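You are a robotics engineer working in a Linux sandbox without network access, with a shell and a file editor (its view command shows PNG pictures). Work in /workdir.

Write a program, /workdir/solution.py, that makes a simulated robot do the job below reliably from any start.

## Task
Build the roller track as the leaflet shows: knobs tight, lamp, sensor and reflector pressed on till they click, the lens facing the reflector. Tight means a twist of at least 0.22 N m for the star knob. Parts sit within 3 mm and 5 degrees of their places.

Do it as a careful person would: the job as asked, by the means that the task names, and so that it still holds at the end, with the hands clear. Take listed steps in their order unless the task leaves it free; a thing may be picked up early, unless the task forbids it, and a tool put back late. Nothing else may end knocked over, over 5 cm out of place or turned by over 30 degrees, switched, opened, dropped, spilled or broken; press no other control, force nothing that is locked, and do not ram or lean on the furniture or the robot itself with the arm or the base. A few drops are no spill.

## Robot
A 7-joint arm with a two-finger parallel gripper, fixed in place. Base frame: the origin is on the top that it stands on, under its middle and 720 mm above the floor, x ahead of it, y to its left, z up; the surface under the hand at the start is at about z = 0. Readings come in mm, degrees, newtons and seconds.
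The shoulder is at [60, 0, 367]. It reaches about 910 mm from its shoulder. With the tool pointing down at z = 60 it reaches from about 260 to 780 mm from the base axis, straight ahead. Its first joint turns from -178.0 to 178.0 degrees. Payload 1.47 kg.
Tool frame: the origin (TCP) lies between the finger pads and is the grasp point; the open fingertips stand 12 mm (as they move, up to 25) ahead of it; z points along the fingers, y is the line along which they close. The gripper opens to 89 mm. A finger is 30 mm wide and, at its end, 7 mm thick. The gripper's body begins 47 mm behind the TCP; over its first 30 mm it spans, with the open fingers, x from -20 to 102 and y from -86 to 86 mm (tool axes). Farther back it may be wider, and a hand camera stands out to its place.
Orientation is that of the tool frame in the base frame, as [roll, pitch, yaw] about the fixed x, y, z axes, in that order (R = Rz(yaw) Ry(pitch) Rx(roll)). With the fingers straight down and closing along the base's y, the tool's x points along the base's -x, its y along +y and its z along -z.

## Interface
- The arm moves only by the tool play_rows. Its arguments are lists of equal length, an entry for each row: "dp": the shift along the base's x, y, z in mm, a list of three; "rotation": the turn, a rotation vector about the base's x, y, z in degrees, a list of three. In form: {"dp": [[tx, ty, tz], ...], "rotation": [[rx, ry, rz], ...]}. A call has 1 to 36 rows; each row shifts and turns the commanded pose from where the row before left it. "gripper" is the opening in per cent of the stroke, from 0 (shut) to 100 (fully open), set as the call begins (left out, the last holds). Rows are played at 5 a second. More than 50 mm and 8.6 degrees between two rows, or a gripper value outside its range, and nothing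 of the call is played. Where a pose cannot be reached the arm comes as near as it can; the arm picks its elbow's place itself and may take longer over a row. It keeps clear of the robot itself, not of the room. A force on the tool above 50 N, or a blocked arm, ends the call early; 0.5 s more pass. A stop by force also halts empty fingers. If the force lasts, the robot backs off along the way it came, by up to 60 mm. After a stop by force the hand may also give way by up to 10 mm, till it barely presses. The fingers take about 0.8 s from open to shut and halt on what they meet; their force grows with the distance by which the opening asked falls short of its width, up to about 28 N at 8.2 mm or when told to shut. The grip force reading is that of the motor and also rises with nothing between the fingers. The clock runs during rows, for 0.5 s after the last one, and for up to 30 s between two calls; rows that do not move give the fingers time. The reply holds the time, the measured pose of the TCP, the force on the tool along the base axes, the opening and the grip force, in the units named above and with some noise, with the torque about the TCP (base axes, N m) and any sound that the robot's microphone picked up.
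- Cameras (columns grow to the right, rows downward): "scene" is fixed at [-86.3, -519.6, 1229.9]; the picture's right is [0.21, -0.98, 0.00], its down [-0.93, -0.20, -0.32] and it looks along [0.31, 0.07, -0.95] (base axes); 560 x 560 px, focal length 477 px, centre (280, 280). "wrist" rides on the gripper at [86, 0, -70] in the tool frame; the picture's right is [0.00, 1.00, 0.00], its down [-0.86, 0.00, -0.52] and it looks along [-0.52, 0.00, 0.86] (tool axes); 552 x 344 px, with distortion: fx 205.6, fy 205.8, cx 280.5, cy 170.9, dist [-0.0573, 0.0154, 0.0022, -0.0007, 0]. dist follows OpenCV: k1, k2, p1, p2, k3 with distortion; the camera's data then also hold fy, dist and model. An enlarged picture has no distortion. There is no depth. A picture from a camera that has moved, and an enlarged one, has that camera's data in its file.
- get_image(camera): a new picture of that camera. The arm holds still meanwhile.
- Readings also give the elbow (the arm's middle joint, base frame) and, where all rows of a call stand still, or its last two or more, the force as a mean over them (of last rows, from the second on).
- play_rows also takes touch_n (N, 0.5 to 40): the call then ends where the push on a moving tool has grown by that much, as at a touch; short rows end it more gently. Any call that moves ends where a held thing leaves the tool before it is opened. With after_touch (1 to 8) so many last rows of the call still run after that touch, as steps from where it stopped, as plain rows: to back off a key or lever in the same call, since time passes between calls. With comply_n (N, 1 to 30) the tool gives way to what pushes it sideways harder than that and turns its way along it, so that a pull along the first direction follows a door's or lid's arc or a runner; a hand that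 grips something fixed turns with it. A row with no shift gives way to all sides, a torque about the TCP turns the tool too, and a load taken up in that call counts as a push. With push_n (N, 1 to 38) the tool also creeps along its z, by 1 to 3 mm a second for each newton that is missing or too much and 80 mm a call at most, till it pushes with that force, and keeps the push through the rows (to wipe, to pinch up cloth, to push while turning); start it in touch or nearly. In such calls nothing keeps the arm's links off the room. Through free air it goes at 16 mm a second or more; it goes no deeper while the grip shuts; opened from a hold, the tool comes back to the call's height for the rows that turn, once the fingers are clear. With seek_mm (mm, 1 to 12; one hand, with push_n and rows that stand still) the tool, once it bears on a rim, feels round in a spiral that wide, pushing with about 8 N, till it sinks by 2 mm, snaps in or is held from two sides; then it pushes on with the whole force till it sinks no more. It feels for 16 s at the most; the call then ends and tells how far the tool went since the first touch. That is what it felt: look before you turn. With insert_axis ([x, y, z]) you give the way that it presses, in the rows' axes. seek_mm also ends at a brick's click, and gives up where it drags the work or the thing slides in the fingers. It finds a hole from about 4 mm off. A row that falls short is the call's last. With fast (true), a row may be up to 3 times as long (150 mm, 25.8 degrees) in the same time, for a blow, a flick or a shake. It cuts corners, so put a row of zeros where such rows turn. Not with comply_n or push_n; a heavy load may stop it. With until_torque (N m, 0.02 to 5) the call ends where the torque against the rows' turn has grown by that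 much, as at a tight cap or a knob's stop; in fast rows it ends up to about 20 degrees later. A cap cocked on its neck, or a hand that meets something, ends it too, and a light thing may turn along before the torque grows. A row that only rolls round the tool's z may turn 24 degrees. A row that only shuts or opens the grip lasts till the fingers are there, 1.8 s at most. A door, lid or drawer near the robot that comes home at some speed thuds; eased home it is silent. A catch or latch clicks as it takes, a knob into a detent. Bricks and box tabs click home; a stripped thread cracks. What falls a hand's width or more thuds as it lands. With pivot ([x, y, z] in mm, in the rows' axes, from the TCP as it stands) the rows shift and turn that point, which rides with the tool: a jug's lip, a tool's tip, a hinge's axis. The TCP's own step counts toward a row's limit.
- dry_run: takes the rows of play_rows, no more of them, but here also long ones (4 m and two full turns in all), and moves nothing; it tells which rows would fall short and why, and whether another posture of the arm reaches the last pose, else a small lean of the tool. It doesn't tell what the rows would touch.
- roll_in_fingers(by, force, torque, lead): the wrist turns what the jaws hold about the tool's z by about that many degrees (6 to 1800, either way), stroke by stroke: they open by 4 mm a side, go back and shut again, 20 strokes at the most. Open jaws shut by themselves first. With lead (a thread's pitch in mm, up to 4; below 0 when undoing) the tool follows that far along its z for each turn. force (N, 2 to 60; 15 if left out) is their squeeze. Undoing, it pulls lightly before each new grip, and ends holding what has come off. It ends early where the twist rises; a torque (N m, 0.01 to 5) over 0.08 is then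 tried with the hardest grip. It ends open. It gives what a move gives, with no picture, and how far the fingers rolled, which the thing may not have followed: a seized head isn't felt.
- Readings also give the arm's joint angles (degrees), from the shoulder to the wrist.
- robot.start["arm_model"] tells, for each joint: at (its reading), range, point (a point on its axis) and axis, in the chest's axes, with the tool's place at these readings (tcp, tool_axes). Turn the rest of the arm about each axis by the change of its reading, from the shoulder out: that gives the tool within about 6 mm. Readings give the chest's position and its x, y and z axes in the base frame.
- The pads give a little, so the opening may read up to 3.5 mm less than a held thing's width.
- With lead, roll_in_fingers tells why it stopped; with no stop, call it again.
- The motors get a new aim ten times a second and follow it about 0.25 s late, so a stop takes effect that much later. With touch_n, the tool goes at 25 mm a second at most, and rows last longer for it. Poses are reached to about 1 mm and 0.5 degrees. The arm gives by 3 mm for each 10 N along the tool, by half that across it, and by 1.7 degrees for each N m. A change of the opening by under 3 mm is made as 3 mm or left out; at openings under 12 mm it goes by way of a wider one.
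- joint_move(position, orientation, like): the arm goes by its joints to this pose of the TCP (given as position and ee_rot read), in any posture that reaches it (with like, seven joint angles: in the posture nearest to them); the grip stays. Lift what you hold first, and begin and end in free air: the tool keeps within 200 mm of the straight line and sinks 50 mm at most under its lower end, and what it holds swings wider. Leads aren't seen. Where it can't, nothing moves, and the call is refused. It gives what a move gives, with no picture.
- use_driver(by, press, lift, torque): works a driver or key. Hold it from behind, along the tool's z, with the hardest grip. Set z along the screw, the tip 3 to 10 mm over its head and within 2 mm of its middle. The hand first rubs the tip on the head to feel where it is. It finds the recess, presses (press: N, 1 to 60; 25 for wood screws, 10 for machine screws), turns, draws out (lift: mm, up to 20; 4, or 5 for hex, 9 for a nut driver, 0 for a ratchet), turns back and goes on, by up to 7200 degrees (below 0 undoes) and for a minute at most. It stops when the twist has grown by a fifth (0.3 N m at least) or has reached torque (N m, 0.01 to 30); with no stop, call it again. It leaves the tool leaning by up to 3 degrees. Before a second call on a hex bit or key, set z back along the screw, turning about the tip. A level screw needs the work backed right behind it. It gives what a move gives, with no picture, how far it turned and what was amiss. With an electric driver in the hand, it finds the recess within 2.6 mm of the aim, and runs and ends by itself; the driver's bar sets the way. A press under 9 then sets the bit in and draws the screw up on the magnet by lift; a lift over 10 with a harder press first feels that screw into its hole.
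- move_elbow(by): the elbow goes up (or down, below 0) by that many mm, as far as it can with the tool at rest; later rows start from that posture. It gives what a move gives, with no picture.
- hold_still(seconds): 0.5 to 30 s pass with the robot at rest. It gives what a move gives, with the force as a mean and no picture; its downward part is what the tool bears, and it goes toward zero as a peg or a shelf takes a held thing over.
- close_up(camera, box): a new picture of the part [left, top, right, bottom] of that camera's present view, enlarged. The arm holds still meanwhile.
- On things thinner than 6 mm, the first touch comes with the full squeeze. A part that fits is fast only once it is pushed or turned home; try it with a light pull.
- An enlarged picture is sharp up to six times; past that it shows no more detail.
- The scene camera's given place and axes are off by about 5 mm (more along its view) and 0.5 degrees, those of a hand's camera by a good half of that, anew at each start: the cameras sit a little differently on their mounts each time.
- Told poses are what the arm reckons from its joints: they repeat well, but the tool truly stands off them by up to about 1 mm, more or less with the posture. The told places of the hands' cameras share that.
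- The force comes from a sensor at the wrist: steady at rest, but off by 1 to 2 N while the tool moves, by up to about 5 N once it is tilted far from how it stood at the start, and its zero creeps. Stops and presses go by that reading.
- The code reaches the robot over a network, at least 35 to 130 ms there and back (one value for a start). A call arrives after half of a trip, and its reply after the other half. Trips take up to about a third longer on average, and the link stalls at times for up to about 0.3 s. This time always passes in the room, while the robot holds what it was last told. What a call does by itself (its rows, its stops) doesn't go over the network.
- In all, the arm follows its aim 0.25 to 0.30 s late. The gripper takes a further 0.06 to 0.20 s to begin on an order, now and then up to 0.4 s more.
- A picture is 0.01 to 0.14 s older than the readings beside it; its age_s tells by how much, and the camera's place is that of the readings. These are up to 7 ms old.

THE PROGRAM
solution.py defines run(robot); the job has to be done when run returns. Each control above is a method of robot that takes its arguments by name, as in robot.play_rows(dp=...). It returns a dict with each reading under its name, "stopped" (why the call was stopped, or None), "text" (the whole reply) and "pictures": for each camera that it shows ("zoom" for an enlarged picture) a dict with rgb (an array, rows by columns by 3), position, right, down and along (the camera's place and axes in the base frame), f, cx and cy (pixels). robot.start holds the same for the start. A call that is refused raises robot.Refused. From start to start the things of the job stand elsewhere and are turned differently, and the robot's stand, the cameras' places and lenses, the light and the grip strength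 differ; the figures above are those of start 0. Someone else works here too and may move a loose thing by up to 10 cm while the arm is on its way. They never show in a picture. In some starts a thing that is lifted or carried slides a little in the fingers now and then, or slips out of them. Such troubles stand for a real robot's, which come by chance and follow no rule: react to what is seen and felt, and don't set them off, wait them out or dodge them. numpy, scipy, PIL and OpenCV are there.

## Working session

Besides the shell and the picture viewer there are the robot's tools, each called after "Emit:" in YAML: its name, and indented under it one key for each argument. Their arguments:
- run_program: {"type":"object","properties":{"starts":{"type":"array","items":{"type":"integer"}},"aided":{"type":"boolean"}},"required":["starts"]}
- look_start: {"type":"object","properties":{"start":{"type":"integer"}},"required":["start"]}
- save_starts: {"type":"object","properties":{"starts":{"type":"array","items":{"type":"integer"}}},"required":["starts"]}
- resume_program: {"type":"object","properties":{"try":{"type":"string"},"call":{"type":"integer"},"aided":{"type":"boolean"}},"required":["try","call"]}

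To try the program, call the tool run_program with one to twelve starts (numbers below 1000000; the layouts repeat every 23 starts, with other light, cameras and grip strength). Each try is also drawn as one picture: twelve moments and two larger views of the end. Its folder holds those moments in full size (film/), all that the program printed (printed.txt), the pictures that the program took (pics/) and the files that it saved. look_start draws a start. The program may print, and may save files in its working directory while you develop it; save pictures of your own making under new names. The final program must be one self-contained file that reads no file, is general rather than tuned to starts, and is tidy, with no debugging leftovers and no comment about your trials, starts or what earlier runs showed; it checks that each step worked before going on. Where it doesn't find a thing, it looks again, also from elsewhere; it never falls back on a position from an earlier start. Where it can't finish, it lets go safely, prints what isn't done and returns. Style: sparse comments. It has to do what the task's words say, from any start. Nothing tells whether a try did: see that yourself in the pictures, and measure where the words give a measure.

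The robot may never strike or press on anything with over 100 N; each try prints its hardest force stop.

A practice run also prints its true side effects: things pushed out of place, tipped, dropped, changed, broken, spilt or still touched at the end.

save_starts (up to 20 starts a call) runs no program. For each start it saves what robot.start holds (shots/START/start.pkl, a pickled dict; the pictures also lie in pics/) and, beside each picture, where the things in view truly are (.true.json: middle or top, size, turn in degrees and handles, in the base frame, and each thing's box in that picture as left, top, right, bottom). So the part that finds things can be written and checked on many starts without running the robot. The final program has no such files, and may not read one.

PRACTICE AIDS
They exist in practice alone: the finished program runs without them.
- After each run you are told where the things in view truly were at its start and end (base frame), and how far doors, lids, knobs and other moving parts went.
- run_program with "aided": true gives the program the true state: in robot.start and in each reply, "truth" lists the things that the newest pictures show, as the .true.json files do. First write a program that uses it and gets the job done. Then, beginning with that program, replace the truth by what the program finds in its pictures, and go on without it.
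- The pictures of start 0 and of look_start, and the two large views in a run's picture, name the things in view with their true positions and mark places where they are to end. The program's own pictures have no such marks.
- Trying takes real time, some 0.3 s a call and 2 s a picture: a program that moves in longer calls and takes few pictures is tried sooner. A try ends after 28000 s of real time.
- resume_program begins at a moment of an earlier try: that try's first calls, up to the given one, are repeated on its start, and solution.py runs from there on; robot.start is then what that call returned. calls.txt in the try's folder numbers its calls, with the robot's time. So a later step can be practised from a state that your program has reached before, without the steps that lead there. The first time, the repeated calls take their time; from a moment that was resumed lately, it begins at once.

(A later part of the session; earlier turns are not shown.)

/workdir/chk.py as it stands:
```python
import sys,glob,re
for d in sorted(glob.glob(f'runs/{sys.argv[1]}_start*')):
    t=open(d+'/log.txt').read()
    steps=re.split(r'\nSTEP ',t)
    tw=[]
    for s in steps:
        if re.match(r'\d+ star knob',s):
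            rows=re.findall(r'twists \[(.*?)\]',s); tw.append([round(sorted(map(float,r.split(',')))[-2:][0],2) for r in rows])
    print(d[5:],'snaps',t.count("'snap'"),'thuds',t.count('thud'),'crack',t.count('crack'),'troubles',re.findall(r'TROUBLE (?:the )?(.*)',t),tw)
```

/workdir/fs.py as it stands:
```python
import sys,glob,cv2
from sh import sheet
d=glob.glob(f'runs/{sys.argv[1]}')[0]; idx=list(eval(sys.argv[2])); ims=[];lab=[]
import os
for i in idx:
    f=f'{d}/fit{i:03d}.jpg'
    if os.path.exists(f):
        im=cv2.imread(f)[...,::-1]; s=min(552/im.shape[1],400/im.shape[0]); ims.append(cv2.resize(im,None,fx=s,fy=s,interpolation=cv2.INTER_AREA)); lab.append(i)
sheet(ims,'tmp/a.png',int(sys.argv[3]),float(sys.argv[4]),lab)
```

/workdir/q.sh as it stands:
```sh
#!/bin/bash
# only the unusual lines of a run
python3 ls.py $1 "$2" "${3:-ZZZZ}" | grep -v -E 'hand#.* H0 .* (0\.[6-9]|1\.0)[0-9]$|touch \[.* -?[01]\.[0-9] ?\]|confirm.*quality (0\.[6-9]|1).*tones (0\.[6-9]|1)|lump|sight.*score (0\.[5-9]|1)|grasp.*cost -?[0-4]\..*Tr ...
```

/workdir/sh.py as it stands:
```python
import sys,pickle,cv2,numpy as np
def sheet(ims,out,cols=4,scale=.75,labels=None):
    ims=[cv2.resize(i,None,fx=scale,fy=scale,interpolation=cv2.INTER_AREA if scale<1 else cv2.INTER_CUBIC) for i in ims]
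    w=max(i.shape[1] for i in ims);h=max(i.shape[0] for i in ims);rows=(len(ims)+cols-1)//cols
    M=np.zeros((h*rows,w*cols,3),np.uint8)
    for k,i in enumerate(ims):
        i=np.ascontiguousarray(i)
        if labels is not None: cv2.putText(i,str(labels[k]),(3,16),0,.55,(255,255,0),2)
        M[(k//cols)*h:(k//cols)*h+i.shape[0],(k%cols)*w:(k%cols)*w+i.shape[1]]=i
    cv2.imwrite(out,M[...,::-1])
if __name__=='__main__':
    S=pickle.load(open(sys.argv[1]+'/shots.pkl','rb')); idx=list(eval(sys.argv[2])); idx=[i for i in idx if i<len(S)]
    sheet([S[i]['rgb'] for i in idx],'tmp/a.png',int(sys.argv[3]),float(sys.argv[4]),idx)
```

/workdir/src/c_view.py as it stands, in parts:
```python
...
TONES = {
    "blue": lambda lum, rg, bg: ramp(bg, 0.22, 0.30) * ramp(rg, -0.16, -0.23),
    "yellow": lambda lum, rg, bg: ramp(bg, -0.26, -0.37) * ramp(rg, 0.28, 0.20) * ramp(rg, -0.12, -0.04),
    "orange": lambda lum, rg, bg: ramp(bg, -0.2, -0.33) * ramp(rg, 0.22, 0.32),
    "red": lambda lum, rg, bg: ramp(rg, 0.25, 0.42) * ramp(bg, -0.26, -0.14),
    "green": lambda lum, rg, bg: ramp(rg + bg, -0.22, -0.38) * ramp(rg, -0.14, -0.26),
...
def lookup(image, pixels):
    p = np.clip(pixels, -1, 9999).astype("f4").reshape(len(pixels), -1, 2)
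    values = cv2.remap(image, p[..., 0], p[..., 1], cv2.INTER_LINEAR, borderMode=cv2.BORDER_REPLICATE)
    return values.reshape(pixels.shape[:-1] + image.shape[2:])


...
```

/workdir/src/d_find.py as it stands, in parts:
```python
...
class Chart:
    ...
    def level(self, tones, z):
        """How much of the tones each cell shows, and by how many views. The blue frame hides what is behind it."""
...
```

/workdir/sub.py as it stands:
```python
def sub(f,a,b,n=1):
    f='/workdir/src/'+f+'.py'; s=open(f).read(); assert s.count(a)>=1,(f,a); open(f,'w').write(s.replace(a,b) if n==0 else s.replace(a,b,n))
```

Emit:
run_program:
  starts: [52,56,53,55,59,63,64,65,66,67,68,69]

```text
start 52: the simulator could not run this start; take another

start 56: the program ran to its end; ended at 1855 s after 671 calls; force stops 0; side effects: none; picture: runs/030_start56/film.png
truly, at the start (base frame, mm): steel roller middle [216.0, -188.0, 15.0], turned -147.0 degrees; steel roller middle [185.0, 91.0, 21.0], turned -45.0 degrees; steel roller middle [229.0, 47.0, 21.0], turned -45.0 degrees; steel roller middle [305.0, 358.0, 15.0], turned 72.0 degrees; steel roller middle [295.0, 201.0, 21.0], turned -45.0 degrees; brake roller middle [339.0, 157.0, 21.0], turned -45.0 degrees; guide rail middle [487.0, 49.0, 11.0], turned -51.0 degrees; guide rail middle [797.0, -197.0, 11.0], turned -40.0 degrees; end stop middle [552.0, -565.0, 23.0], turned 92.0 degrees; star knob middle [587.0, -489.0, 18.0], turned 146.0 degrees; star knob middle [336.0, -224.0, 18.0], turned -98.0 degrees; star knob middle [704.0, -497.0, 18.0], turned -113.0 degrees; star knob middle [707.0, -254.0, 18.0], turned 160.0 degrees; light sensor middle [707.0, -355.0, 25.0], turned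 173.0 degrees; reflector middle [486.0, -356.0, 27.0], turned 178.0 degrees; signal lamp middle [449.0, -126.0, 26.0], turned 0.0 degrees
truly, at the end (base frame, mm): steel roller middle [349.0, -20.0, 44.0], turned -45.0 degrees; steel roller middle [497.0, -166.0, 44.0], turned -45.0 degrees; steel roller middle [459.0, -128.0, 44.0], turned -45.0 degrees; steel roller middle [422.0, -92.0, 44.0], turned -45.0 degrees; steel roller middle [386.0, -55.0, 44.0], turned -45.0 degrees; brake roller middle [532.0, -202.0, 44.0], turned -45.0 degrees; guide rail middle [385.0, -167.0, 63.0], turned 135.0 degrees; guide rail middle [498.0, -54.0, 63.0], turned -45.0 degrees; end stop middle [582.0, -252.0, 75.0], turned 135.0 degrees; star knob middle [316.0, -108.0, 73.0], turned 133.0 degrees; star knob middle [438.0, 14.0, 73.0], turned 45.0 degrees; star knob middle [443.0, -235.0, 73.0], turned 7.0 degrees; star knob middle [565.0, -114.0, 73.0], turned 149.0 degrees; light sensor middle [500.0, -290.0, 77.0], turned -45.0 degrees; reflector middle [620.0, -169.0, 79.0], turned -45.0 degrees; signal lamp middle [381.0, 70.0, 78.0], turned 135.0 degrees

start 53: the program ran to its end; ended at 1735 s after 643 calls; force stops 0; side effects: none; picture: runs/030_start53/film.png
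truly, at the start (base frame, mm): steel roller middle [245.0, 95.0, 21.0], turned -90.0 degrees; steel roller middle [245.0, 33.0, 21.0], turned -90.0 degrees; steel roller middle [245.0, -29.0, 21.0], turned -90.0 degrees; steel roller middle [401.0, 95.0, 21.0], turned -90.0 degrees; steel roller middle [401.0, 33.0, 21.0], turned -90.0 degrees; brake roller middle [401.0, -29.0, 21.0], turned -90.0 degrees; guide rail middle [440.0, -229.0, 11.0], turned -84.0 degrees; guide rail middle [449.0, -622.0, 11.0], turned -88.0 degrees; end stop middle [283.0, -388.0, 23.0], turned 52.0 degrees; star knob middle [90.0, -289.0, 18.0], turned 7.0 degrees; star knob middle [139.0, -720.0, 18.0], turned 147.0 degrees; star knob middle [215.0, -607.0, 18.0], turned 34.0 degrees; star knob middle [130.0, -445.0, 18.0], turned 37.0 degrees; light sensor middle [121.0, -774.0, 25.0], turned 66.0 degrees; reflector middle [135.0, -579.0, 27.0], turned -62.0 degrees; signal lamp middle [594.0, -513.0, 26.0], turned 135.0 degrees
truly, at the end (base frame, mm): steel roller middle [283.0, -317.0, 44.0], turned -90.0 degrees; steel roller middle [283.0, -213.0, 44.0], turned -90.0 degrees; steel roller middle [283.0, -161.0, 44.0], turned -90.0 degrees; steel roller middle [283.0, -369.0, 44.0], turned -90.0 degrees; steel roller middle [283.0, -263.0, 44.0], turned -90.0 degrees; brake roller middle [282.0, -419.0, 44.0], turned -90.0 degrees; guide rail middle [363.0, -291.0, 63.0], turned -90.0 degrees; guide rail middle [203.0, -290.0, 63.0], turned 90.0 degrees; end stop middle [284.0, -490.0, 75.0], turned 89.0 degrees; star knob middle [369.0, -200.0, 73.0], turned -180.0 degrees; star knob middle [197.0, -380.0, 73.0], turned -173.0 degrees; star knob middle [197.0, -200.0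, 73.0], turned 40.0 degrees; star knob middle [369.0, -380.0, 73.0], turned 41.0 degrees; light sensor middle [198.0, -458.0, 77.0], turned -90.0 degrees; reflector middle [369.0, -458.0, 79.0], turned -90.0 degrees; signal lamp middle [369.0, -120.0, 78.0], turned 151.0 degrees

start 55: the simulator could not run this start; take another

start 59: the program ran to its end; ended at 2351 s after 898 calls; force stops 0; side effects: none; picture: runs/030_start59/film.png
truly, at the start (base frame, mm): steel roller middle [245.0, 195.0, 21.0], turned -90.0 degrees; steel roller middle [245.0, 133.0, 21.0], turned -90.0 degrees; steel roller middle [245.0, 71.0, 21.0], turned -90.0 degrees; steel roller middle [590.0, 246.0, 15.0], turned -5.0 degrees; steel roller middle [416.0, 247.0, 19.0], turned -164.0 degrees; brake roller middle [401.0, 71.0, 21.0], turned -90.0 degrees; guide rail middle [429.0, -140.0, 11.0], turned -83.0 degrees; guide rail middle [523.0, -412.0, 11.0], turned -5.0 degrees; end stop middle [121.0, -517.0, 23.0], turned -110.0 degrees; star knob middle [506.0, -535.0, 18.0], turned 65.0 degrees; star knob middle [399.0, -506.0, 18.0], turned 150.0 degrees; star knob middle [269.0, -192.0, 18.0], turned 7.0 degrees; star knob middle [291.0, -684.0, 18.0], turned -162.0 degrees; light sensor middle [278.0, -619.0, 25.0], turned 8.0 degrees; reflector middle [59.0, -190.0, 27.0], turned 44.0 degrees; signal lamp middle [471.0, -661.0, 26.0], turned -115.0 degrees
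truly, at the end (base frame, mm): steel roller middle [283.0, -269.0, 44.0], turned -90.0 degrees; steel roller middle [284.0, -215.0, 44.0], turned -90.0 degrees; steel roller middle [284.0, -165.0, 44.0], turned -90.0 degrees; steel roller middle [284.0, -112.0, 44.0], turned -90.0 degrees; steel roller middle [284.0, -61.0, 44.0], turned -90.0 degrees; brake roller middle [283.0, -320.0, 44.0], turned -90.0 degrees; guide rail middle [203.0, -191.0, 63.0], turned 90.0 degrees; guide rail middle [363.0, -191.0, 63.0], turned -90.0 degrees; end stop middle [284.0, -390.0, 75.0], turned -90.0 degrees; star knob middle [197.0, -100.0, 73.0], turned -2.0 degrees; star knob middle [369.0, -280.0, 73.0], turned 172.0 degrees; star knob middle [369.0, -100.0, 73.0], turned -166.0 degrees; star knob middle [197.0, -280.0, 73.0], turned -92.0 degrees; light sensor middle [198.0, -358.0, 77.0], turned -90.0 degrees; reflector middle [369.0, -358.0, 79.0], turned -90.0 degrees; signal lamp middle [369.0, -20.0, 78.0], turned -50.0 degrees

start 63: the simulator could not run this start; take another

start 64: the program ran to its end; ended at 2072 s after 711 calls; force stops 0; side effects: none; picture: runs/030_start64/film.png
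truly, at the start (base frame, mm): steel roller middle [245.0, 95.0, 21.0], turned -90.0 degrees; steel roller middle [245.0, 33.0, 21.0], turned -90.0 degrees; steel roller middle [265.0, -220.0, 15.0], turned -158.0 degrees; steel roller middle [526.0, 198.0, 15.0], turned 71.0 degrees; steel roller middle [401.0, 33.0, 21.0], turned -90.0 degrees; brake roller middle [337.0, -77.0, 18.0], turned 72.0 degrees; guide rail middle [455.0, -251.0, 11.0], turned -91.0 degrees; guide rail middle [456.0, -569.0, 11.0], turned -89.0 degrees; end stop middle [222.0, -674.0, 23.0], turned 93.0 degrees; star knob middle [586.0, -567.0, 18.0], turned 178.0 degrees; star knob middle [117.0, -545.0, 18.0], turned 59.0 degrees; star knob middle [378.0, -559.0, 18.0], turned -117.0 degrees; star knob middle [273.0, -358.0, 18.0], turned 15.0 degrees; light sensor middle [51.0, -518.0, 25.0], turned 174.0 degrees; reflector middle [167.0, -776.0, 27.0], turned 48.0 degrees; signal lamp middle [64.0, -403.0, 26.0], turned 133.0 degrees
truly, at the end (base frame, mm): steel roller middle [284.0, -368.0, 44.0], turned -90.0 degrees; steel roller middle [284.0, -317.0, 44.0], turned -90.0 degrees; steel roller middle [283.0, -160.0, 44.0], turned 90.0 degrees; steel roller middle [283.0, -264.0, 44.0], turned 91.0 degrees; steel roller middle [284.0, -213.0, 44.0], turned -90.0 degrees; brake roller middle [283.0, -420.0, 44.0], turned -90.0 degrees; guide rail middle [203.0, -290.0, 63.0], turned 90.0 degrees; guide rail middle [364.0, -290.0, 63.0], turned -90.0 degrees; end stop middle [284.0, -490.0, 75.0], turned 90.0 degrees; star knob middle [197.0, -380.0, 73.0], turned -97.0 degrees; star knob middle [369.0, -200.0, 73.0], turned -121.0 degrees; star knob middle [369.0, -380.0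, 73.0], turned -141.0 degrees; star knob middle [197.0, -200.0, 73.0], turned 163.0 degrees; light sensor middle [198.0, -458.0, 77.0], turned -90.0 degrees; reflector middle [369.0, -458.0, 79.0], turned -90.0 degrees; signal lamp middle [369.0, -120.0, 78.0], turned -167.0 degrees

start 65: the program ran to its end; ended at 2162 s after 833 calls; force stops 0; side effects: none; picture: runs/030_start65/film.png
truly, at the start (base frame, mm): steel roller middle [245.0, 595.0, 21.0], turned -90.0 degrees; steel roller middle [245.0, 533.0, 21.0], turned -90.0 degrees; steel roller middle [245.0, 471.0, 21.0], turned -90.0 degrees; steel roller middle [401.0, 595.0, 21.0], turned -90.0 degrees; steel roller middle [401.0, 533.0, 21.0], turned -90.0 degrees; brake roller middle [401.0, 471.0, 21.0], turned -90.0 degrees; guide rail middle [429.0, 283.0, 11.0], turned -89.0 degrees; guide rail middle [448.0, -229.0, 11.0], turned -10.0 degrees; end stop middle [428.0, -77.0, 23.0], turned -139.0 degrees; star knob middle [274.0, 238.0, 18.0], turned 143.0 degrees; star knob middle [511.0, -6.0, 18.0], turned -124.0 degrees; star knob middle [285.0, -85.0, 18.0], turned 6.0 degrees; star knob middle [532.0, -72.0, 18.0], turned 159.0 degrees; reflector middle [262.0, -238.0, 27.0], turned 105.0 degrees; signal lamp middle [279.0, 151.0, 26.0], turned 9.0 degrees; leaflet middle [591.0, 293.0, 133.0], turned -91.0 degrees
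truly, at the end (base frame, mm): steel roller middle [283.0, 131.0, 44.0], turned 90.0 degrees; steel roller middle [282.0, 184.0, 44.0], turned 90.0 degrees; steel roller middle [282.0, 237.0, 44.0], turned 90.0 degrees; steel roller middle [283.0, 289.0, 44.0], turned -90.0 degrees; steel roller middle [282.0, 340.0, 44.0], turned -90.0 degrees; brake roller middle [283.0, 80.0, 44.0], turned -90.0 degrees; guide rail middle [203.0, 210.0, 63.0], turned 90.0 degrees; guide rail middle [363.0, 210.0, 63.0], turned -90.0 degrees; end stop middle [283.0, 10.0, 75.0], turned -90.0 degrees; star knob middle [369.0, 300.0, 73.0], turned -167.0 degrees; star knob middle [369.0, 120.0, 73.0], turned -124.0 degrees; star knob middle [197.0, 300.0, 73.0], turned 146.0 degrees; star knob middle [197.0, 120.0, 73.0], turned 91.0 degrees; light sensor middle [198.0, 42.0, 77.0], turned -90.0 degrees; reflector middle [369.0, 42.0, 79.0], turned -90.0 degrees; signal lamp middle [369.0, 380.0, 78.0], turned 174.0 degrees

start 66: the simulator could not run this start; take another

start 67: the program ran to its end; ended at 2051 s after 695 calls; force stops 0; side effects: none; picture: runs/030_start67/film.png
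truly, at the start (base frame, mm): steel roller middle [245.0, 95.0, 21.0], turned -90.0 degrees; steel roller middle [245.0, 33.0, 21.0], turned -90.0 degrees; steel roller middle [245.0, -29.0, 21.0], turned -90.0 degrees; steel roller middle [399.0, 184.0, 15.0], turned 93.0 degrees; steel roller middle [401.0, 33.0, 21.0], turned -90.0 degrees; brake roller middle [401.0, -29.0, 21.0], turned -90.0 degrees; guide rail middle [426.0, -259.0, 11.0], turned -80.0 degrees; guide rail middle [459.0, -653.0, 11.0], turned 93.0 degrees; end stop middle [253.0, -642.0, 23.0], turned -51.0 degrees; star knob middle [16.0, -440.0, 18.0], turned -95.0 degrees; star knob middle [392.0, -578.0, 18.0], turned 2.0 degrees; star knob middle [296.0, -451.0, 18.0], turned -157.0 degrees; star knob middle [99.0, -660.0, 18.0], turned -87.0 degrees; light sensor middle [287.0, -346.0, 25.0], turned -86.0 degrees; reflector middle [518.0, -523.0, 27.0], turned -99.0 degrees; signal lamp middle [347.0, -748.0, 26.0], turned -176.0 degrees
truly, at the end (base frame, mm): steel roller middle [282.0, -368.0, 44.0], turned -90.0 degrees; steel roller middle [283.0, -315.0, 44.0], turned -90.0 degrees; steel roller middle [283.0, -264.0, 44.0], turned -90.0 degrees; steel roller middle [284.0, -213.0, 44.0], turned 90.0 degrees; steel roller middle [283.0, -160.0, 44.0], turned -90.0 degrees; brake roller middle [283.0, -419.0, 44.0], turned -90.0 degrees; guide rail middle [203.0, -291.0, 63.0], turned 90.0 degrees; guide rail middle [363.0, -291.0, 63.0], turned -90.0 degrees; end stop middle [283.0, -491.0, 75.0], turned -90.0 degrees; star knob middle [369.0, -200.0, 73.0], turned 178.0 degrees; star knob middle [369.0, -380.0, 73.0], turned -23.0 degrees; star knob middle [197.0, -200.0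, 73.0], turned -137.0 degrees; star knob middle [197.0, -380.0, 73.0], turned -99.0 degrees; light sensor middle [198.0, -458.0, 77.0], turned -90.0 degrees; reflector middle [369.0, -458.0, 79.0], turned -90.0 degrees; signal lamp middle [369.0, -120.0, 78.0], turned -117.0 degrees

start 68: the program ran to its end; ended at 1860 s after 696 calls; force stops 0; side effects: none; picture: runs/030_start68/film.png
truly, at the start (base frame, mm): steel roller middle [245.0, 695.0, 21.0], turned -90.0 degrees; steel roller middle [245.0, 633.0, 21.0], turned -90.0 degrees; steel roller middle [245.0, 571.0, 21.0], turned -90.0 degrees; steel roller middle [401.0, 695.0, 21.0], turned -90.0 degrees; steel roller middle [401.0, 633.0, 21.0], turned -90.0 degrees; brake roller middle [440.0, 380.0, 15.0], turned 5.0 degrees; guide rail middle [269.0, 277.0, 11.0], turned -84.0 degrees; guide rail middle [444.0, -52.0, 11.0], turned -93.0 degrees; end stop middle [341.0, 22.0, 23.0], turned 32.0 degrees; star knob middle [248.0, -110.0, 18.0], turned 69.0 degrees; star knob middle [562.0, 113.0, 18.0], turned 26.0 degrees; star knob middle [457.0, 164.0, 18.0], turned -3.0 degrees; light sensor middle [75.0, 266.0, 25.0], turned 171.0 degrees; reflector middle [545.0, 34.0, 27.0], turned -93.0 degrees; signal lamp middle [358.0, -81.0, 26.0], turned -110.0 degrees; leaflet middle [597.0, 398.0, 133.0], turned -90.0 degrees
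truly, at the end (base frame, mm): steel roller middle [285.0, 440.0, 44.0], turned -90.0 degrees; steel roller middle [284.0, 283.0, 44.0], turned -90.0 degrees; steel roller middle [283.0, 335.0, 44.0], turned -90.0 degrees; steel roller middle [283.0, 231.0, 44.0], turned -90.0 degrees; steel roller middle [283.0, 389.0, 44.0], turned -90.0 degrees; brake roller middle [283.0, 181.0, 44.0], turned -90.0 degrees; guide rail middle [203.0, 310.0, 63.0], turned 90.0 degrees; guide rail middle [362.0, 310.0, 63.0], turned -90.0 degrees; end stop middle [283.0, 109.0, 75.0], turned -90.0 degrees; star knob middle [197.0, 400.0, 73.0], turned -97.0 degrees; star knob middle [197.0, 220.0, 73.0], turned -93.0 degrees; star knob middle [369.0, 220.0, 73.0], turned 10.0 degrees; star knob middle [369.0, 400.0, 73.0], turned 26.0 degrees; light sensor middle [198.0, 142.0, 77.0], turned -90.0 degrees; reflector middle [369.0, 142.0, 79.0], turned -90.0 degrees; signal lamp middle [369.0, 480.0, 78.0], turned -20.0 degrees

start 69: the program ran to its end; ended at 2067 s after 735 calls; force stops 0; side effects: none; picture: runs/030_start69/film.png
truly, at the start (base frame, mm): steel roller middle [63.0, -297.0, 15.0], turned 29.0 degrees; steel roller middle [195.0, -17.0, 21.0], turned -90.0 degrees; steel roller middle [195.0, -79.0, 21.0], turned -90.0 degrees; steel roller middle [428.0, 110.0, 15.0], turned 74.0 degrees; steel roller middle [351.0, -17.0, 21.0], turned -90.0 degrees; brake roller middle [351.0, -79.0, 21.0], turned -90.0 degrees; guide rail middle [356.0, -370.0, 11.0], turned -90.0 degrees; guide rail middle [422.0, -752.0, 11.0], turned -142.0 degrees; end stop middle [171.0, -669.0, 23.0], turned -72.0 degrees; star knob middle [233.0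, -309.0, 18.0], turned -79.0 degrees; star knob middle [-42.0, -552.0, 18.0], turned 148.0 degrees; star knob middle [66.0, -405.0, 18.0], turned -145.0 degrees; star knob middle [76.0, -483.0, 18.0], turned 144.0 degrees; light sensor middle [232.0, -375.0, 25.0], turned -17.0 degrees; reflector middle [579.0, -490.0, 27.0], turned 94.0 degrees; signal lamp middle [244.0, -781.0, 26.0], turned -93.0 degrees
truly, at the end (base frame, mm): steel roller middle [234.0, -209.0, 44.0], turned 90.0 degrees; steel roller middle [233.0, -365.0, 44.0], turned -90.0 degrees; steel roller middle [234.0, -417.0, 44.0], turned -90.0 degrees; steel roller middle [233.0, -315.0, 44.0], turned -90.0 degrees; steel roller middle [233.0, -263.0, 44.0], turned -90.0 degrees; brake roller middle [234.0, -470.0, 44.0], turned -90.0 degrees; guide rail middle [153.0, -341.0, 63.0], turned 90.0 degrees; guide rail middle [314.0, -341.0, 63.0], turned -90.0 degrees; end stop middle [233.0, -539.0, 75.0], turned -90.0 degrees; star knob middle [147.0, -250.0, 73.0], turned -158.0 degrees; star knob middle [147.0, -430.0, 73.0], turned 128.0 degrees; star knob middle [319.0, -250.0, 73.0], turned -21.0 degrees; star knob middle [319.0, -430.0, 73.0], turned 146.0 degrees; light sensor middle [148.0, -508.0, 77.0], turned -90.0 degrees; reflector middle [319.0, -508.0, 79.0], turned -90.0 degrees; signal lamp middle [319.0, -170.0, 78.0], turned -19.0 degrees
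```

```bash
cd /workdir; ls -d runs/030*; ls -la runs/030_start52 runs/030_start55 2>&1 | head; python3 chk.py 030; df -h /workdir /tmp | tail -2; free -m; du -sh runs tmp; ps aux | grep python | grep -v grep | cut -c1-150; tail -15 tmp/s1.txt
```

```text
runs/030_start52
runs/030_start53
runs/030_start55
runs/030_start56
runs/030_start59
runs/030_start63
runs/030_start64
runs/030_start65
runs/030_start66
runs/030_start67
runs/030_start68
runs/030_start69
runs/030_start52:
total 144
drwxr-xr-x   4 agent agent   4096 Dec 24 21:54 .
drwxr-xr-x 110 agent agent   4096 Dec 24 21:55 ..
drwxr-xr-x   2 agent agent   4096 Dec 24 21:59 .link
-rw-r--r--   1 agent agent   5988 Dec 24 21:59 log.txt
drwxr-xr-x   2 agent agent   4096 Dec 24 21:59 pics
-rw-r--r--   1 agent agent      0 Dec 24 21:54 printed.txt
-rw-r--r--   1 agent agent 119083 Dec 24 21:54 solution.py

030_start52 snaps 0 thuds 0 crack 0 troubles [] []
030_start53 snaps 3 thuds 0 crack 0 troubles [] [[0.36], [0.41], [0.39], [0.46]]
030_start55 snaps 0 thuds 0 crack 0 troubles [] []
030_start56 snaps 3 thuds 0 crack 0 troubles [] [[0.36], [0.36], [0.39], [0.48]]
030_start59 snaps 3 thuds 0 crack 0 troubles ['fingers missed the star knob', 'star knob slipped out', "knob doesn't get tight", 'a part is caught'] [[0.36], [0.37], [0.11, 0.11, 0.01, 0.0, -0.04, -0.06, 0.0, 0.01, -0.06, -0.1, 0.42], [0.37]]
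030_start63 snaps 0 thuds 0 crack 0 troubles [] []
030_start64 snaps 3 thuds 1 crack 0 troubles ['star knob slipped out'] [[0.36], [0.39], [0.42], [-0.03, 0.03, 0.45]]
030_start65 snaps 3 thuds 0 crack 0 troubles ['there is no way to grip the steel roller'] [[0.42], [0.38], [0.4], [0.4]]
030_start66 snaps 0 thuds 0 crack 0 troubles [] []
030_start67 snaps 3 thuds 0 crack 0 troubles ["signal lamp won't go on"] [[0.42], [0.41], [0.42], [0.4]]
030_start68 snaps 3 thuds 0 crack 0 troubles [] [[0.45], [0.38], [0.41], [0.12, 0.4]]
030_start69 snaps 3 thuds 0 crack 0 troubles [] [[0.39], [0.36], [0.43], [0.41]]
/dev/vda        252G   11G   71G  14% /
/dev/vda        252G   11G   71G  14% /
               total        used        free      shared  buff/cache   available
Mem:            3984         375        2866          13         985        3609
Swap:              0           0           0
8.9G	runs
512M	tmp
     grasp steel roller cost 6.7 hold [0. 0. 0.] open 44 direct True z [-0.28 -0.28 -0.92] rest 0
     [7 guide rail]
     drag guide rail cost 13.5 by [-68. -18. 0.]
     examined
     [15 signal lamp]
     press z [0.3 0.08 -0.95] q [18. 13. 0. 163. 4. -14. -1.]
== layout 10 frame [ 440. -111.] OK picks 17 rows 1275 162s 
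     [0 steel roller]
     grasp signal lamp cost 0.6 hold [0. 0. 28.] open 52 direct False z [-0. 0. -1.] rest 0
     grasp signal lamp cost 0.5 hold [0. 0. 28.] open 52 direct False z [-0. 0. -1.] rest 0
     park signal lamp at [389. -350. 0.] up [0. 0. 1.] z [-0. 0. -1.]
     [12 end stop]
     grasp end stop cost 7.1 hold [0. 0. 30.] open 33 direct True z [0.21 0.01 -0.98] rest 0
     [14 light sensor]
     press z [0.15 0.15 -0.98] q [-37. 31. 0. 117. 23. 32. -101.]
```

```bash
cd /workdir; for s in 52 55 63 66; do echo == $s; wc -l runs/030_start$s/log.txt; tail -4 runs/030_start$s/log.txt | cut -c1-200; ls -la --time-style=full-iso runs/030_start$s | tail -n +4 | cut -c24-120; cat runs/030_start$s/printed.txt; done; for s in 53 56 59 64 65 67 68 69; do stat -c "%n %w %y" runs/030_start$s/solution.py runs/030_start$s/log.txt | cut -c1-110; done; dmesg 2>/dev/null | tail -5
```

```text
== 52
71 runs/030_start52/log.txt
    # picture 20
    . 78.2 play_ [127.1 -128.6 -0.2] {'gripper': 100.0} p[547.7 -146.1 169.9] r[180.0 0.2 44.9] F[-0.3 0.4 -0.5] T[-0.06 -0.04 -0.01] w88.9/0.1 q[23 26 -42 118 25 44 -79]  
    . 79.3 move_  {'by': 200} p[548.0 -145.7 170.6] r[179.9 0.2 45.0] F[-0.2 0.1 -0.1] T[-0.01 -0.02 0.0] w88.9/0.1 q[16 24 -34 118 19 43 -75]  {'out of reach approached as far as the arm can': 'row 1
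    . 82.7 hold_  {'seconds': 0.5} p[547.9 -145.7 170.5] r[180.0 0.2 45.0] F[-0.15 0.13 -0.16] T[-0.01 -0.01 0.0] w88.9/0.1 q[16 24 -34 118 19 43 -75]  
ent   4096 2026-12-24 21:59:42.510878775 +0000 .link
ent   5988 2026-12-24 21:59:21.398879723 +0000 log.txt
ent   4096 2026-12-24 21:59:34.218879148 +0000 pics
ent      0 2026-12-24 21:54:29.117183179 +0000 printed.txt
ent 119083 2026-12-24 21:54:28.766094732 +0000 solution.py
== 55
99 runs/030_start55/log.txt
    . 113.2 play_ [0.0 0.0 75.0] {'touch_n': 12} p[274.2 -413.2 120.9] r[-180.0 -0.1 -151.5] F[-0.2 -0.3 -0.4] T[0.04 -0.04 0.01] w30.0/28.1 q[-29 24 -33 129 24 33 72]  
    . 114.4 hold_  {'seconds': 0.5} p[274.1 -413.4 120.8] r[-180.0 -0.1 -151.5] F[-0.31 -0.28 -0.35] T[0.05 -0.06 0.01] w30.0/28.0 q[-29 24 -33 129 24 33 72]  
    # picture 25
  hand#25 H0 -0.5 0.2 0.3 -0.0 0.98
ent    4096 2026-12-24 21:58:41.610881510 +0000 .link
ent   39384 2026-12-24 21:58:23.269701649 +0000 fit024.jpg
ent   46199 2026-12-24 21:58:42.342881477 +0000 fit025.jpg
ent    9788 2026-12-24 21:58:42.306881479 +0000 log.txt
ent    4096 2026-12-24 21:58:41.597274115 +0000 pics
ent       0 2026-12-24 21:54:04.121791072 +0000 printed.txt
ent  119083 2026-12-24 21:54:03.758337147 +0000 solution.py
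ent 4075536 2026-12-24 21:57:56.622883530 +0000 state00.pkl
== 63
59 runs/030_start63/log.txt
   cand steel roller [244.  96.  20.] -0 contrast 0.80 score 0.73
   cand brake roller [401. -29.  21.] -0 contrast 0.98 score 0.86
   cand signal lamp [ 272. -796.   26.] 0 contrast 0.77 score 0.84
   cand light sensor [ 379. -674.   25.] -38 contrast 0.75 score 0.77
ent   4096 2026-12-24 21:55:46.234889386 +0000 .link
ent   4564 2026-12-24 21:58:44.422881384 +0000 log.txt
ent   4096 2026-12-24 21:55:46.202875423 +0000 pics
ent      0 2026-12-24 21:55:00.366891446 +0000 printed.txt
ent 119083 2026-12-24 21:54:59.986891463 +0000 solution.py
== 66
96 runs/030_start66/log.txt
    . 116.1 play_ [0.0 0.0 75.0] {'touch_n': 12} p[315.4 -336.8 124.7] r[180.0 -0.5 -179.1] F[-0.4 0.1 -0.1] T[0.0 -0.07 0.01] w33.5/27.8 q[-53 14 0 139 -1 28 127]  
    . 117.2 hold_  {'seconds': 0.5} p[315.4 -336.7 124.4] r[180.0 -0.5 -179.1] F[-0.28 0.07 -0.05] T[-0.01 -0.07 0.0] w33.5/27.5 q[-53 14 1 139 -1 28 127]  
    # picture 25
  hand#25 H0 -1.3 -0.6 0.9 -0.0 0.98
ent    4096 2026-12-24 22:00:03.314877841 +0000 .link
ent   37558 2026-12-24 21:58:21.078882432 +0000 fit024.jpg
ent   47026 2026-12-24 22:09:59.621708858 +0000 fit025.jpg
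ent    9114 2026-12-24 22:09:59.554851064 +0000 log.txt
ent    4096 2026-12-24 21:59:55.382878197 +0000 pics
ent       0 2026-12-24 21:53:59.747885621 +0000 printed.txt
ent  119083 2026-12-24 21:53:59.393899551 +0000 solution.py
ent 4075522 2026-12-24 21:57:28.422884797 +0000 state00.pkl
runs/030_start53/solution.py 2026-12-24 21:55:04.986891238 +0000 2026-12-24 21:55:04.988987835 +0000
runs/030_start53/log.txt 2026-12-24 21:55:09.970891015 +0000 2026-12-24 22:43:21.838761144 +0000
runs/030_start56/solution.py 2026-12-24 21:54:38.078890179 +0000 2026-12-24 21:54:38.079747737 +0000
runs/030_start56/log.txt 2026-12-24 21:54:40.282892348 +0000 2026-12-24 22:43:43.434760174 +0000
runs/030_start59/solution.py 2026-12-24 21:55:04.514891260 +0000 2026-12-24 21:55:04.526891259 +0000
runs/030_start59/log.txt 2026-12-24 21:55:09.262891046 +0000 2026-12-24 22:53:21.510734213 +0000
runs/030_start64/solution.py 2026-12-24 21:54:33.958892632 +0000 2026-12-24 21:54:33.960968723 +0000
runs/030_start64/log.txt 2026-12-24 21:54:35.970892542 +0000 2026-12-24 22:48:27.790747404 +0000
runs/030_start65/solution.py 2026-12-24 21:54:36.214892531 +0000 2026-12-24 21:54:36.219654520 +0000
runs/030_start65/log.txt 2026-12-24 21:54:38.270892438 +0000 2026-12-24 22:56:46.110725025 +0000
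runs/030_start67/solution.py 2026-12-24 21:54:04.990893933 +0000 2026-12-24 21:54:04.996272609 +0000
runs/030_start67/log.txt 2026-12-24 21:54:07.074893839 +0000 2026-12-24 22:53:04.082734996 +0000
runs/030_start68/solution.py 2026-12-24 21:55:08.642891074 +0000 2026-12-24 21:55:08.648499788 +0000
runs/030_start68/log.txt 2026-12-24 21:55:13.790890843 +0000 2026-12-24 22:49:40.470744140 +0000
runs/030_start69/solution.py 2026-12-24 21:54:04.838893940 +0000 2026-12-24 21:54:04.842280126 +0000
runs/030_start69/log.txt 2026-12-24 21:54:06.836300101 +0000 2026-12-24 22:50:13.806742643 +0000
```

```bash
cd /workdir; sed -i "s/^frame=find_frame/for v in views: v.table=d['table']\nframe=find_frame/" t54.py; OMP_NUM_THREADS=1 python3 t54.py; python3 - <<'E'
from sub import sub
sub('c_view','''            self.tones[names] = np.max([TONES[name](*colour) for name in names.split()], 0)
        return lookup(self.tones[names], pixels)''','''            self.tones[names] = np.round(255 * np.max([TONES[name](*colour) for name in names.split()], 0)).astype("u1")
        return lookup(self.tones[names], pixels) / np.float32(255)''')
E
OMP_NUM_THREADS=1 python3 t54.py
```

```text
start 84 peak 84 1
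(347, 552, 3)
views 165 peak 165 1
frame 176 peak 176 12
ground 197 peak 197 12
fix 221 peak 227 17
parts 357 peak 356 31
[('guide rail', array([ 448.2, -622.2,   11. ]), np.float64(0.96)), ('steel roller', array([244. , -29.1,  21.2]), np.float64(0.79)), ('steel roller', array([400.1,  95.6,  20.8]), np.float64(0.75)), ('signal lamp', array([ 593.2, -512.6,   26.3]), np.float64(0.87)), ('star knob', array([ 213.8, -607.1,   17.5]), np.float64(0.94)), ('star knob', array([  89. , -289.2,   17.5]), np.float64(0.88))]
search 352 peak 456 67
start 84 peak 84 0
(347, 552, 3)
views 165 peak 164 1
frame 168 peak 168 11
ground 170 peak 173 12
fix 177 peak 184 16
parts 215 peak 227 29
[('guide rail', array([ 448.2, -622.2,   11. ]), np.float64(0.96)), ('steel roller', array([244. , -29.1,  21.2]), np.float64(0.79)), ('steel roller', array([400.1,  95.6,  20.8]), np.float64(0.75)), ('signal lamp', array([ 593.2, -512.6,   26.3]), np.float64(0.87)), ('star knob', array([ 213.8, -607.1,   17.5]), np.float64(0.94)), ('star knob', array([  89. , -289.2,   17.5]), np.float64(0.88))]
search 217 peak 331 63
```

```bash
cd /workdir; python3 - <<'E'
from sub import sub
sub('d_find','''    layers = [(z, *chart.level(spec.tones, z)) for z in np.arange(cell / 2, 125, cell)]''','''    layers = ((z, *chart.level(spec.tones, z)) for z in np.arange(cell / 2, 125, cell))''')
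E
./q.sh 030_start59 'STEP 8' 'STEP 12' | cut -c1-120; echo; ./q.sh 030_start65 'STEP 0' 'STEP 6' | head -30; echo; python3 ls.py 030_start67 'STEP 15' 'STEP 16' | cut -c1-110 | head -40
```

```text
[8 star knob]
 twists [0.11, 0.14, 0.16, 0.14, 0.21, 0.31, 0.27, 0.36, 0.37] 30.0
[9 star knob]
 touch [0.3 -1.5 5.8]
 twists [0.13, 0.14, 0.19, 0.27, 0.31, 0.36, 0.26, 0.35, 0.37, 0.48] 30.0
[10 star knob]
 twists [0.07, 0.09, 0.09, 0.07, 0.08, 0.1, 0.09, 0.1, 0.1, 0.11, 0.12, 0.11, 0.09, 0.1] 30.0
 twists [0.01, 0.04, 0.04, 0.06, 0.07, 0.07, 0.07, 0.08, 0.08, 0.07, 0.11, 0.11, 0.12, 0.11] 30.0
 twists [-0.04, -0.03, -0.04, -0.01, 0.01, 0.03] 30.0
 twists [-0.04, -0.02, -0.01, 0.0, -0.01, 0.0] 30.0
 twists [-0.13, -0.04, -0.08, -0.06, -0.04, -0.06] 30.0
 twists [-0.12, -0.12, -0.1, -0.1, -0.06, -0.05] 30.0
 twists [-0.05, -0.03, -0.03, -0.01, 0.0, 0.02] 30.0
 twists [-0.01, -0.01, -0.01, -0.01, 0.02, 0.01] 30.0
 twists [-0.12, -0.12, -0.11, -0.06, -0.1, -0.03] 30.0
 twists [-0.1, -0.12, -0.09, -0.13, -0.13, -0.13] 30.0
TROUBLE the knob doesn't get tight
TROUBLE a part is caught
 examined star knob [196.6 -100.1 73.6] up [-0. -0. 1.] yaw 95 [0.72, 0.0]
 twists [0.08, 0.25, 0.14, 0.35, 0.43, 0.42] 30.0
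[11 star knob]
 twists [0.16, 0.2, 0.17, 0.27, 0.26, 0.37, 0.4] 30.0

[0 steel roller]
 grasp signal lamp cost 1.6 h[28.] open 52 direct False z [-0. -0. -1.] rest 0
 park signal lamp at [102. 490. 0.] up [0. 0. 1.] z [0. -0. -1.]
 hand#26 H0 0.5 0.3 0.4 -0.0 0.59
 grasp star knob cost 1.4 h[28.] open 52 direct False z [-0.01 -0.1 -0.99] rest 0
 park star knob at [82. 370. 0.] up [0. 0. 1.] z [-0.03 -0.1 -0.99]
[2 steel roller]
 examined steel roller [245.2 470.7 20.2] up [0.01 0. 1. ] yaw 180 [0.75, 0.0]
[3 steel roller]
 examined steel roller [245.3 532.7 20.4] up [-0.01 -0. 1. ] yaw -0 [0.7, 0.0]
TROUBLE there is no way to grip the steel roller
 examined steel roller [245.3 532.6 20.3] up [0.01 0. 1. ] yaw 180 [0.7, 0.01]
[4 steel roller]
 examined steel roller [245.2 594.5 20.1] up [0.01 0. 1. ] yaw 180 [0.66, 0.0]

STEP 15 signal lamp calls 612 t 1845.3
 grasp signal lamp cost 3.2 hold [0. 0. 28.] open 52 direct True z [0.29 -0.29 -0.91] rest 0
 sight#90 signal lamp [347.3 -747.6 26.3] moved [0.7 1.5 0. 0. 0. 0. ] score 0.86
 hand#91 H0 -0.8 -0.1 0.2 0.0 0.71
 hand#92 H1 3.9 0.0 -3.7 -7.3 0.71
TROUBLE the signal lamp won't go on
 hand#93 H0 -0.0 -0.1 -0.1 0.0 0.85
 park signal lamp at [83. -480. 0.] up [0. 0. 1.] z [0.45 -0.26 -0.86]
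 hand#94 H0 0.1 0.1 -0.4 -0.0 0.91
 known 1
 lump signal lamp [85. -482. 26.] up [0. 0. 1.] fill 0.88 score 0.84 others [(0.83, 0), (0.4, 0), (0.35, 0), (
 lump signal lamp [122. -471. 110.] up [-0.28 -0.19 -0.94] fill 0.32 score 0.06 others [(0.06, 1), (0.06, 0), 
 examined signal lamp [85.2 -482.4 26.3] up [0. 0. 1.] yaw -60 [0.84, 0.06]
 grasp signal lamp cost 0.2 hold [0. 0. 28.] open 52 direct True z [0. 0. -1.] rest 0
 sight#102 signal lamp [84.9 -482.7 26.3] moved [0.1 -0.4 0. 0. 0. 0. ] score 0.81
 hand#103 H0 0.6 -0.2 -0.4 -0.0 0.70
 unwind [-97. -16. 52. 118. 12. 72. -122.]
 hand#104 H0 -0.0 -0.1 0.2 0.0 0.66
 touch [0.1 -0.1 8.6]
 felt [-0.2 0.3 1.9 ]
   ! 2020.4 {'heard': 'snap'}
 confirm#105 signal lamp off [0.2 -0.5 0. 0. 0. 0.1] quality 0.97 tones 0.87
```

```bash
cd /workdir; awk '/^STEP 10/{f=1} /^STEP 11/{f=0} f' runs/030_start59/log.txt | grep -E "turned|until_torque|touch \[|felt|hand#|grasp|twists" | sed -E 's/stopped in row ([0-9]+).*/STOP\1/; s/\{[^}]*\}//' | cut -c1-170 | head -40; python3 ls.py 030_start65 'STEP 2' 'STEP 5' | cut -c1-120 | grep -v lump | head -30; python3 fs.py 030_start67 "[91,92,93,94]" 4 0.7
```

```text
  grasp star knob cost 0.2 hold [ 0.  0. 28.] open 52 direct True z [-0.17 -0.37 -0.91] rest 0
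  grasp star knob cost -0.1 hold [ 0.  0. 28.] open 52 direct True z [-0.17 -0.37 -0.91] rest 0
  hand#84 H0 -2.1 0.2 1.8 -0.0 0.91
  hand#85 H0 0.4 0.3 -0.3 0.0 0.91
  touch [-0.20754644 -0.71827222 11.88083114]
  felt [-1.69320303 -0.9677557   6.90083657]
    . 1487.0 play_ [-8.3 -13.7 0.0]  p[196.7 -109.1 109.7] r[-179.6 24.6 -90.1] F[5.3 1.4 4.1] T[0.01 -0.07 -0.01] w30.0/28.2 q[-38 -10 -16 172 19 40 20]  
    . 1496.0 play_ [-7.2 -12.3 -0.3]  p[204.8 -102.1 104.2] r[179.9 24.2 -16.4] F[1.1 -0.1 0.1] T[0.01 0.22 0.01] w30.0/27.9 q[-25 -5 -5 167 -9 42 -6] STOP7
  turned from 0 twist 0.01 width 30.0 STOP7
  twists [0.07, 0.09, 0.09, 0.07, 0.08, 0.1, 0.09, 0.1, 0.1, 0.11, 0.12, 0.11, 0.09, 0.1] 30.0
  twists [0.01, 0.04, 0.04, 0.06, 0.07, 0.07, 0.07, 0.08, 0.08, 0.07, 0.11, 0.11, 0.12, 0.11] 30.0
  twists [-0.04, -0.03, -0.04, -0.01, 0.01, 0.03] 30.0
    . 1551.0 play_ [-8.8 -8.8 -0.3]  p[196.9 -108.7 104.2] r[-179.9 23.7 -90.1] F[4.3 3.3 -0.4] T[-0.1 0.09 0.02] w30.0/27.9 q[-34 -9 -19 172 19 37 21]  
  turned from 29 twist 0.02 width 30.0 False
    . 1563.2 play_ [-8.5 -14.0 -0.3]  p[196.7 -109.2 103.9] r[180.0 24.0 -90.6] F[4.2 2.9 -0.3] T[-0.09 0.06 0.03] w30.0/28.2 q[-33 -9 -20 172 19 37 21]  
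  turned from 0 twist 0.03 width 30.0 False
    . 1573.1 play_ [-7.8 -13.3 -0.3]  p[203.1 -106.1 103.6] r[-180.0 23.9 -45.0] F[1.7 0.7 -0.1] T[-0.08 0.2 0.09] w30.0/27.4 q[-25 -4 -14 167 2 41 4] STOP10
  turned from 1 twist 0.09 width 30.0 STOP10
  twists [-0.04, -0.02, -0.01, 0.0, -0.01, 0.0] 30.0
    . 1593.0 play_ [-4.9 -16.0 -0.3]  p[204.7 -103.3 104.1] r[180.0 24.2 -22.9] F[2.1 0.5 0.1] T[-0.12 0.19 0.06] w30.0/27.7 q[-21 -4 -11 167 -7 42 -3] STOP11
  turned from -27 twist 0.06 width 30.0 STOP11
  twists [-0.13, -0.04, -0.08, -0.06, -0.04, -0.06] 30.0
    . 1615.0 play_ [-8.4 -11.2 -0.3]  p[196.8 -108.5 104.8] r[-180.0 24.2 -89.7] F[0.3 1.1 -0.1] T[-0.05 0.17 0.1] w30.0/28.2 q[-31 -9 -22 172 18 38 21]  
  turned from 11 twist 0.1 width 30.0 False
    . 1623.8 play_ [-7.3 -13.0 -0.3]  p[204.7 -103.2 104.5] r[-180.0 24.1 -24.2] F[1.8 0.3 0.7] T[-0.03 0.22 0.01] w30.0/28.0 q[-20 -4 -13 167 -7 42 -3] STOP8
  turned from -0 twist 0.01 width 30.0 STOP8
  twists [-0.12, -0.12, -0.1, -0.1, -0.06, -0.05] 30.0
    . 1645.2 play_ [-8.7 -12.1 -0.3]  p[196.7 -109.2 104.8] r[-179.9 24.0 -90.0] F[2.1 3.7 0.8] T[0.01 0.15 0.06] w30.0/28.2 q[-30 -9 -24 172 18 37 21]  
  turned from 12 twist 0.06 width 30.0 False
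    . 1657.1 play_ [-7.5 -13.1 -0.3]  p[196.8 -108.5 104.1] r[-179.9 24.1 -90.3] F[2.7 3.1 0.0] T[-0.11 0.06 0.04] w30.0/27.7 q[-29 -9 -24 172 18 37 21]  
  turned from -0 twist 0.04 width 30.0 False
    . 1666.2 play_ [-7.0 -12.0 -0.3]  p[203.1 -105.2 103.8] r[-180.0 24.1 -40.7] F[1.2 0.8 0.2] T[-0.08 0.22 0.09] w30.0/28.2 q[-22 -4 -17 166 0 42 3] STOP10
  turned from 0 twist 0.09 width 30.0 STOP10
  twists [-0.05, -0.03, -0.03, -0.01, 0.0, 0.02] 30.0
    . 1685.6 play_ [-8.1 -8.7 -0.3]  p[196.9 -108.2 104.1] r[179.7 24.1 -90.0] F[-0.5 0.6 1.2] T[-0.01 0.47 0.08] w30.0/28.1 q[-29 -9 -24 172 17 37 22]  
  turned from 28 twist 0.08 width 30.0 False
    . 1695.9 play_ [-7.9 -13.7 -0.3]  p[201.9 -107.7 104.1] r[-180.0 24.5 -57.2] F[1.9 1.1 -0.1] T[-0.13 0.21 0.06] w30.0/27.4 q[-24 -5 -20 167 6 42 8] STOP12
  turned from -0 twist 0.06 width 30.0 STOP12
  twists [-0.01, -0.01, -0.01, -0.01, 0.02, 0.01] 30.0
    . 1716.3 play_ [-6.1 -14.5 -0.3]  p[204.8 -102.8 104.5] r[179.9 24.3 -21.7] F[-0.1 0.3 0.3] T[-0.05 0.21 0.01] w30.0/27.8 q[-18 -4 -14 167 -8 42 -3] STOP9
STEP 2 steel roller calls 127 t 430.0
 examined steel roller [245.2 470.7 20.2] up [0.01 0. 1. ] yaw 180 [0.75, 0.0]
 grasp steel roller cost 1.2 hold [0. 0. 0.] open 52 direct True z [-0.01 0. -1. ] rest 0
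 sight#41 steel roller [244.9 470.8 22.5] moved [0.3 -0.1 2.3 -0. -1.5 -0.2] score 0.79
 hand#42 H0 -1.0 0.4 2.1 -1.8 0.74
 hand#43 H0 0.3 -0.6 -0.0 0.1 0.79
 touch [-0.3 -0.4 0.3]
 confirm#44 steel roller off [-0.5 0.6 0. 0. 0. -0. ] quality 0.93 tones 0.83
STEP 3 steel roller calls 156 t 538.7
 examined steel roller [245.3 532.7 20.4] up [-0.01 -0. 1. ] yaw -0 [0.7, 0.0]
 grasp steel roller cost 1.1 hold [0. 0. 0.] open 52 direct True z [-0.01 0. -1. ] rest 0
 sight#48 steel roller [248.1 532. 15. ] moved [2.9 -0.7 -5.4 -0. -4.3 0.8] score 0.71
TROUBLE there is no way to grip the steel roller
 known 13
 examined steel roller [245.3 532.6 20.3] up [0.01 0. 1. ] yaw 180 [0.7, 0.01]
 grasp steel roller cost 1.2 hold [0. 0. 0.] open 52 direct True z [-0.01 0. -1. ] rest 0
 sight#56 steel roller [244.7 532.7 22.2] moved [0.6 -0.1 1.9 -0. -1.3 -0.1] score 0.62
 hand#57 H0 -1.0 0.5 1.9 -2.0 0.75
 hand#58 H0 0.3 -0.2 -0.7 0.3 0.78
 touch [0.1 0.2 0.2]
 confirm#59 steel roller off [-0.3 -0.3 0. 0. 0. 0. ] quality 0.85 tones 0.81
STEP 4 steel roller calls 208 t 732.4
 examined steel roller [245.2 594.5 20.1] up [0.01 0. 1. ] yaw 180 [0.66, 0.0]
 grasp steel roller cost 1.3 hold [0. 0. 0.] open 52 direct True z [-0. 0. -1.] rest 0
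 sight#63 steel roller [245.3 594.4 20.8] moved [-0.1 0.1 0.6 -0. -0.2 -0.1] score 0.63
 hand#64 H0 -0.4 0.4 0.3 -0.4 0.72
 hand#65 H0 0.2 -0.0 -0.8 -0.1 0.78
 touch [0.6 0.3 0.1]
 confirm#66 steel roller off [0.1 -0.4 0. 0. 0. 0.2] quality 0.87 tones 0.79
```

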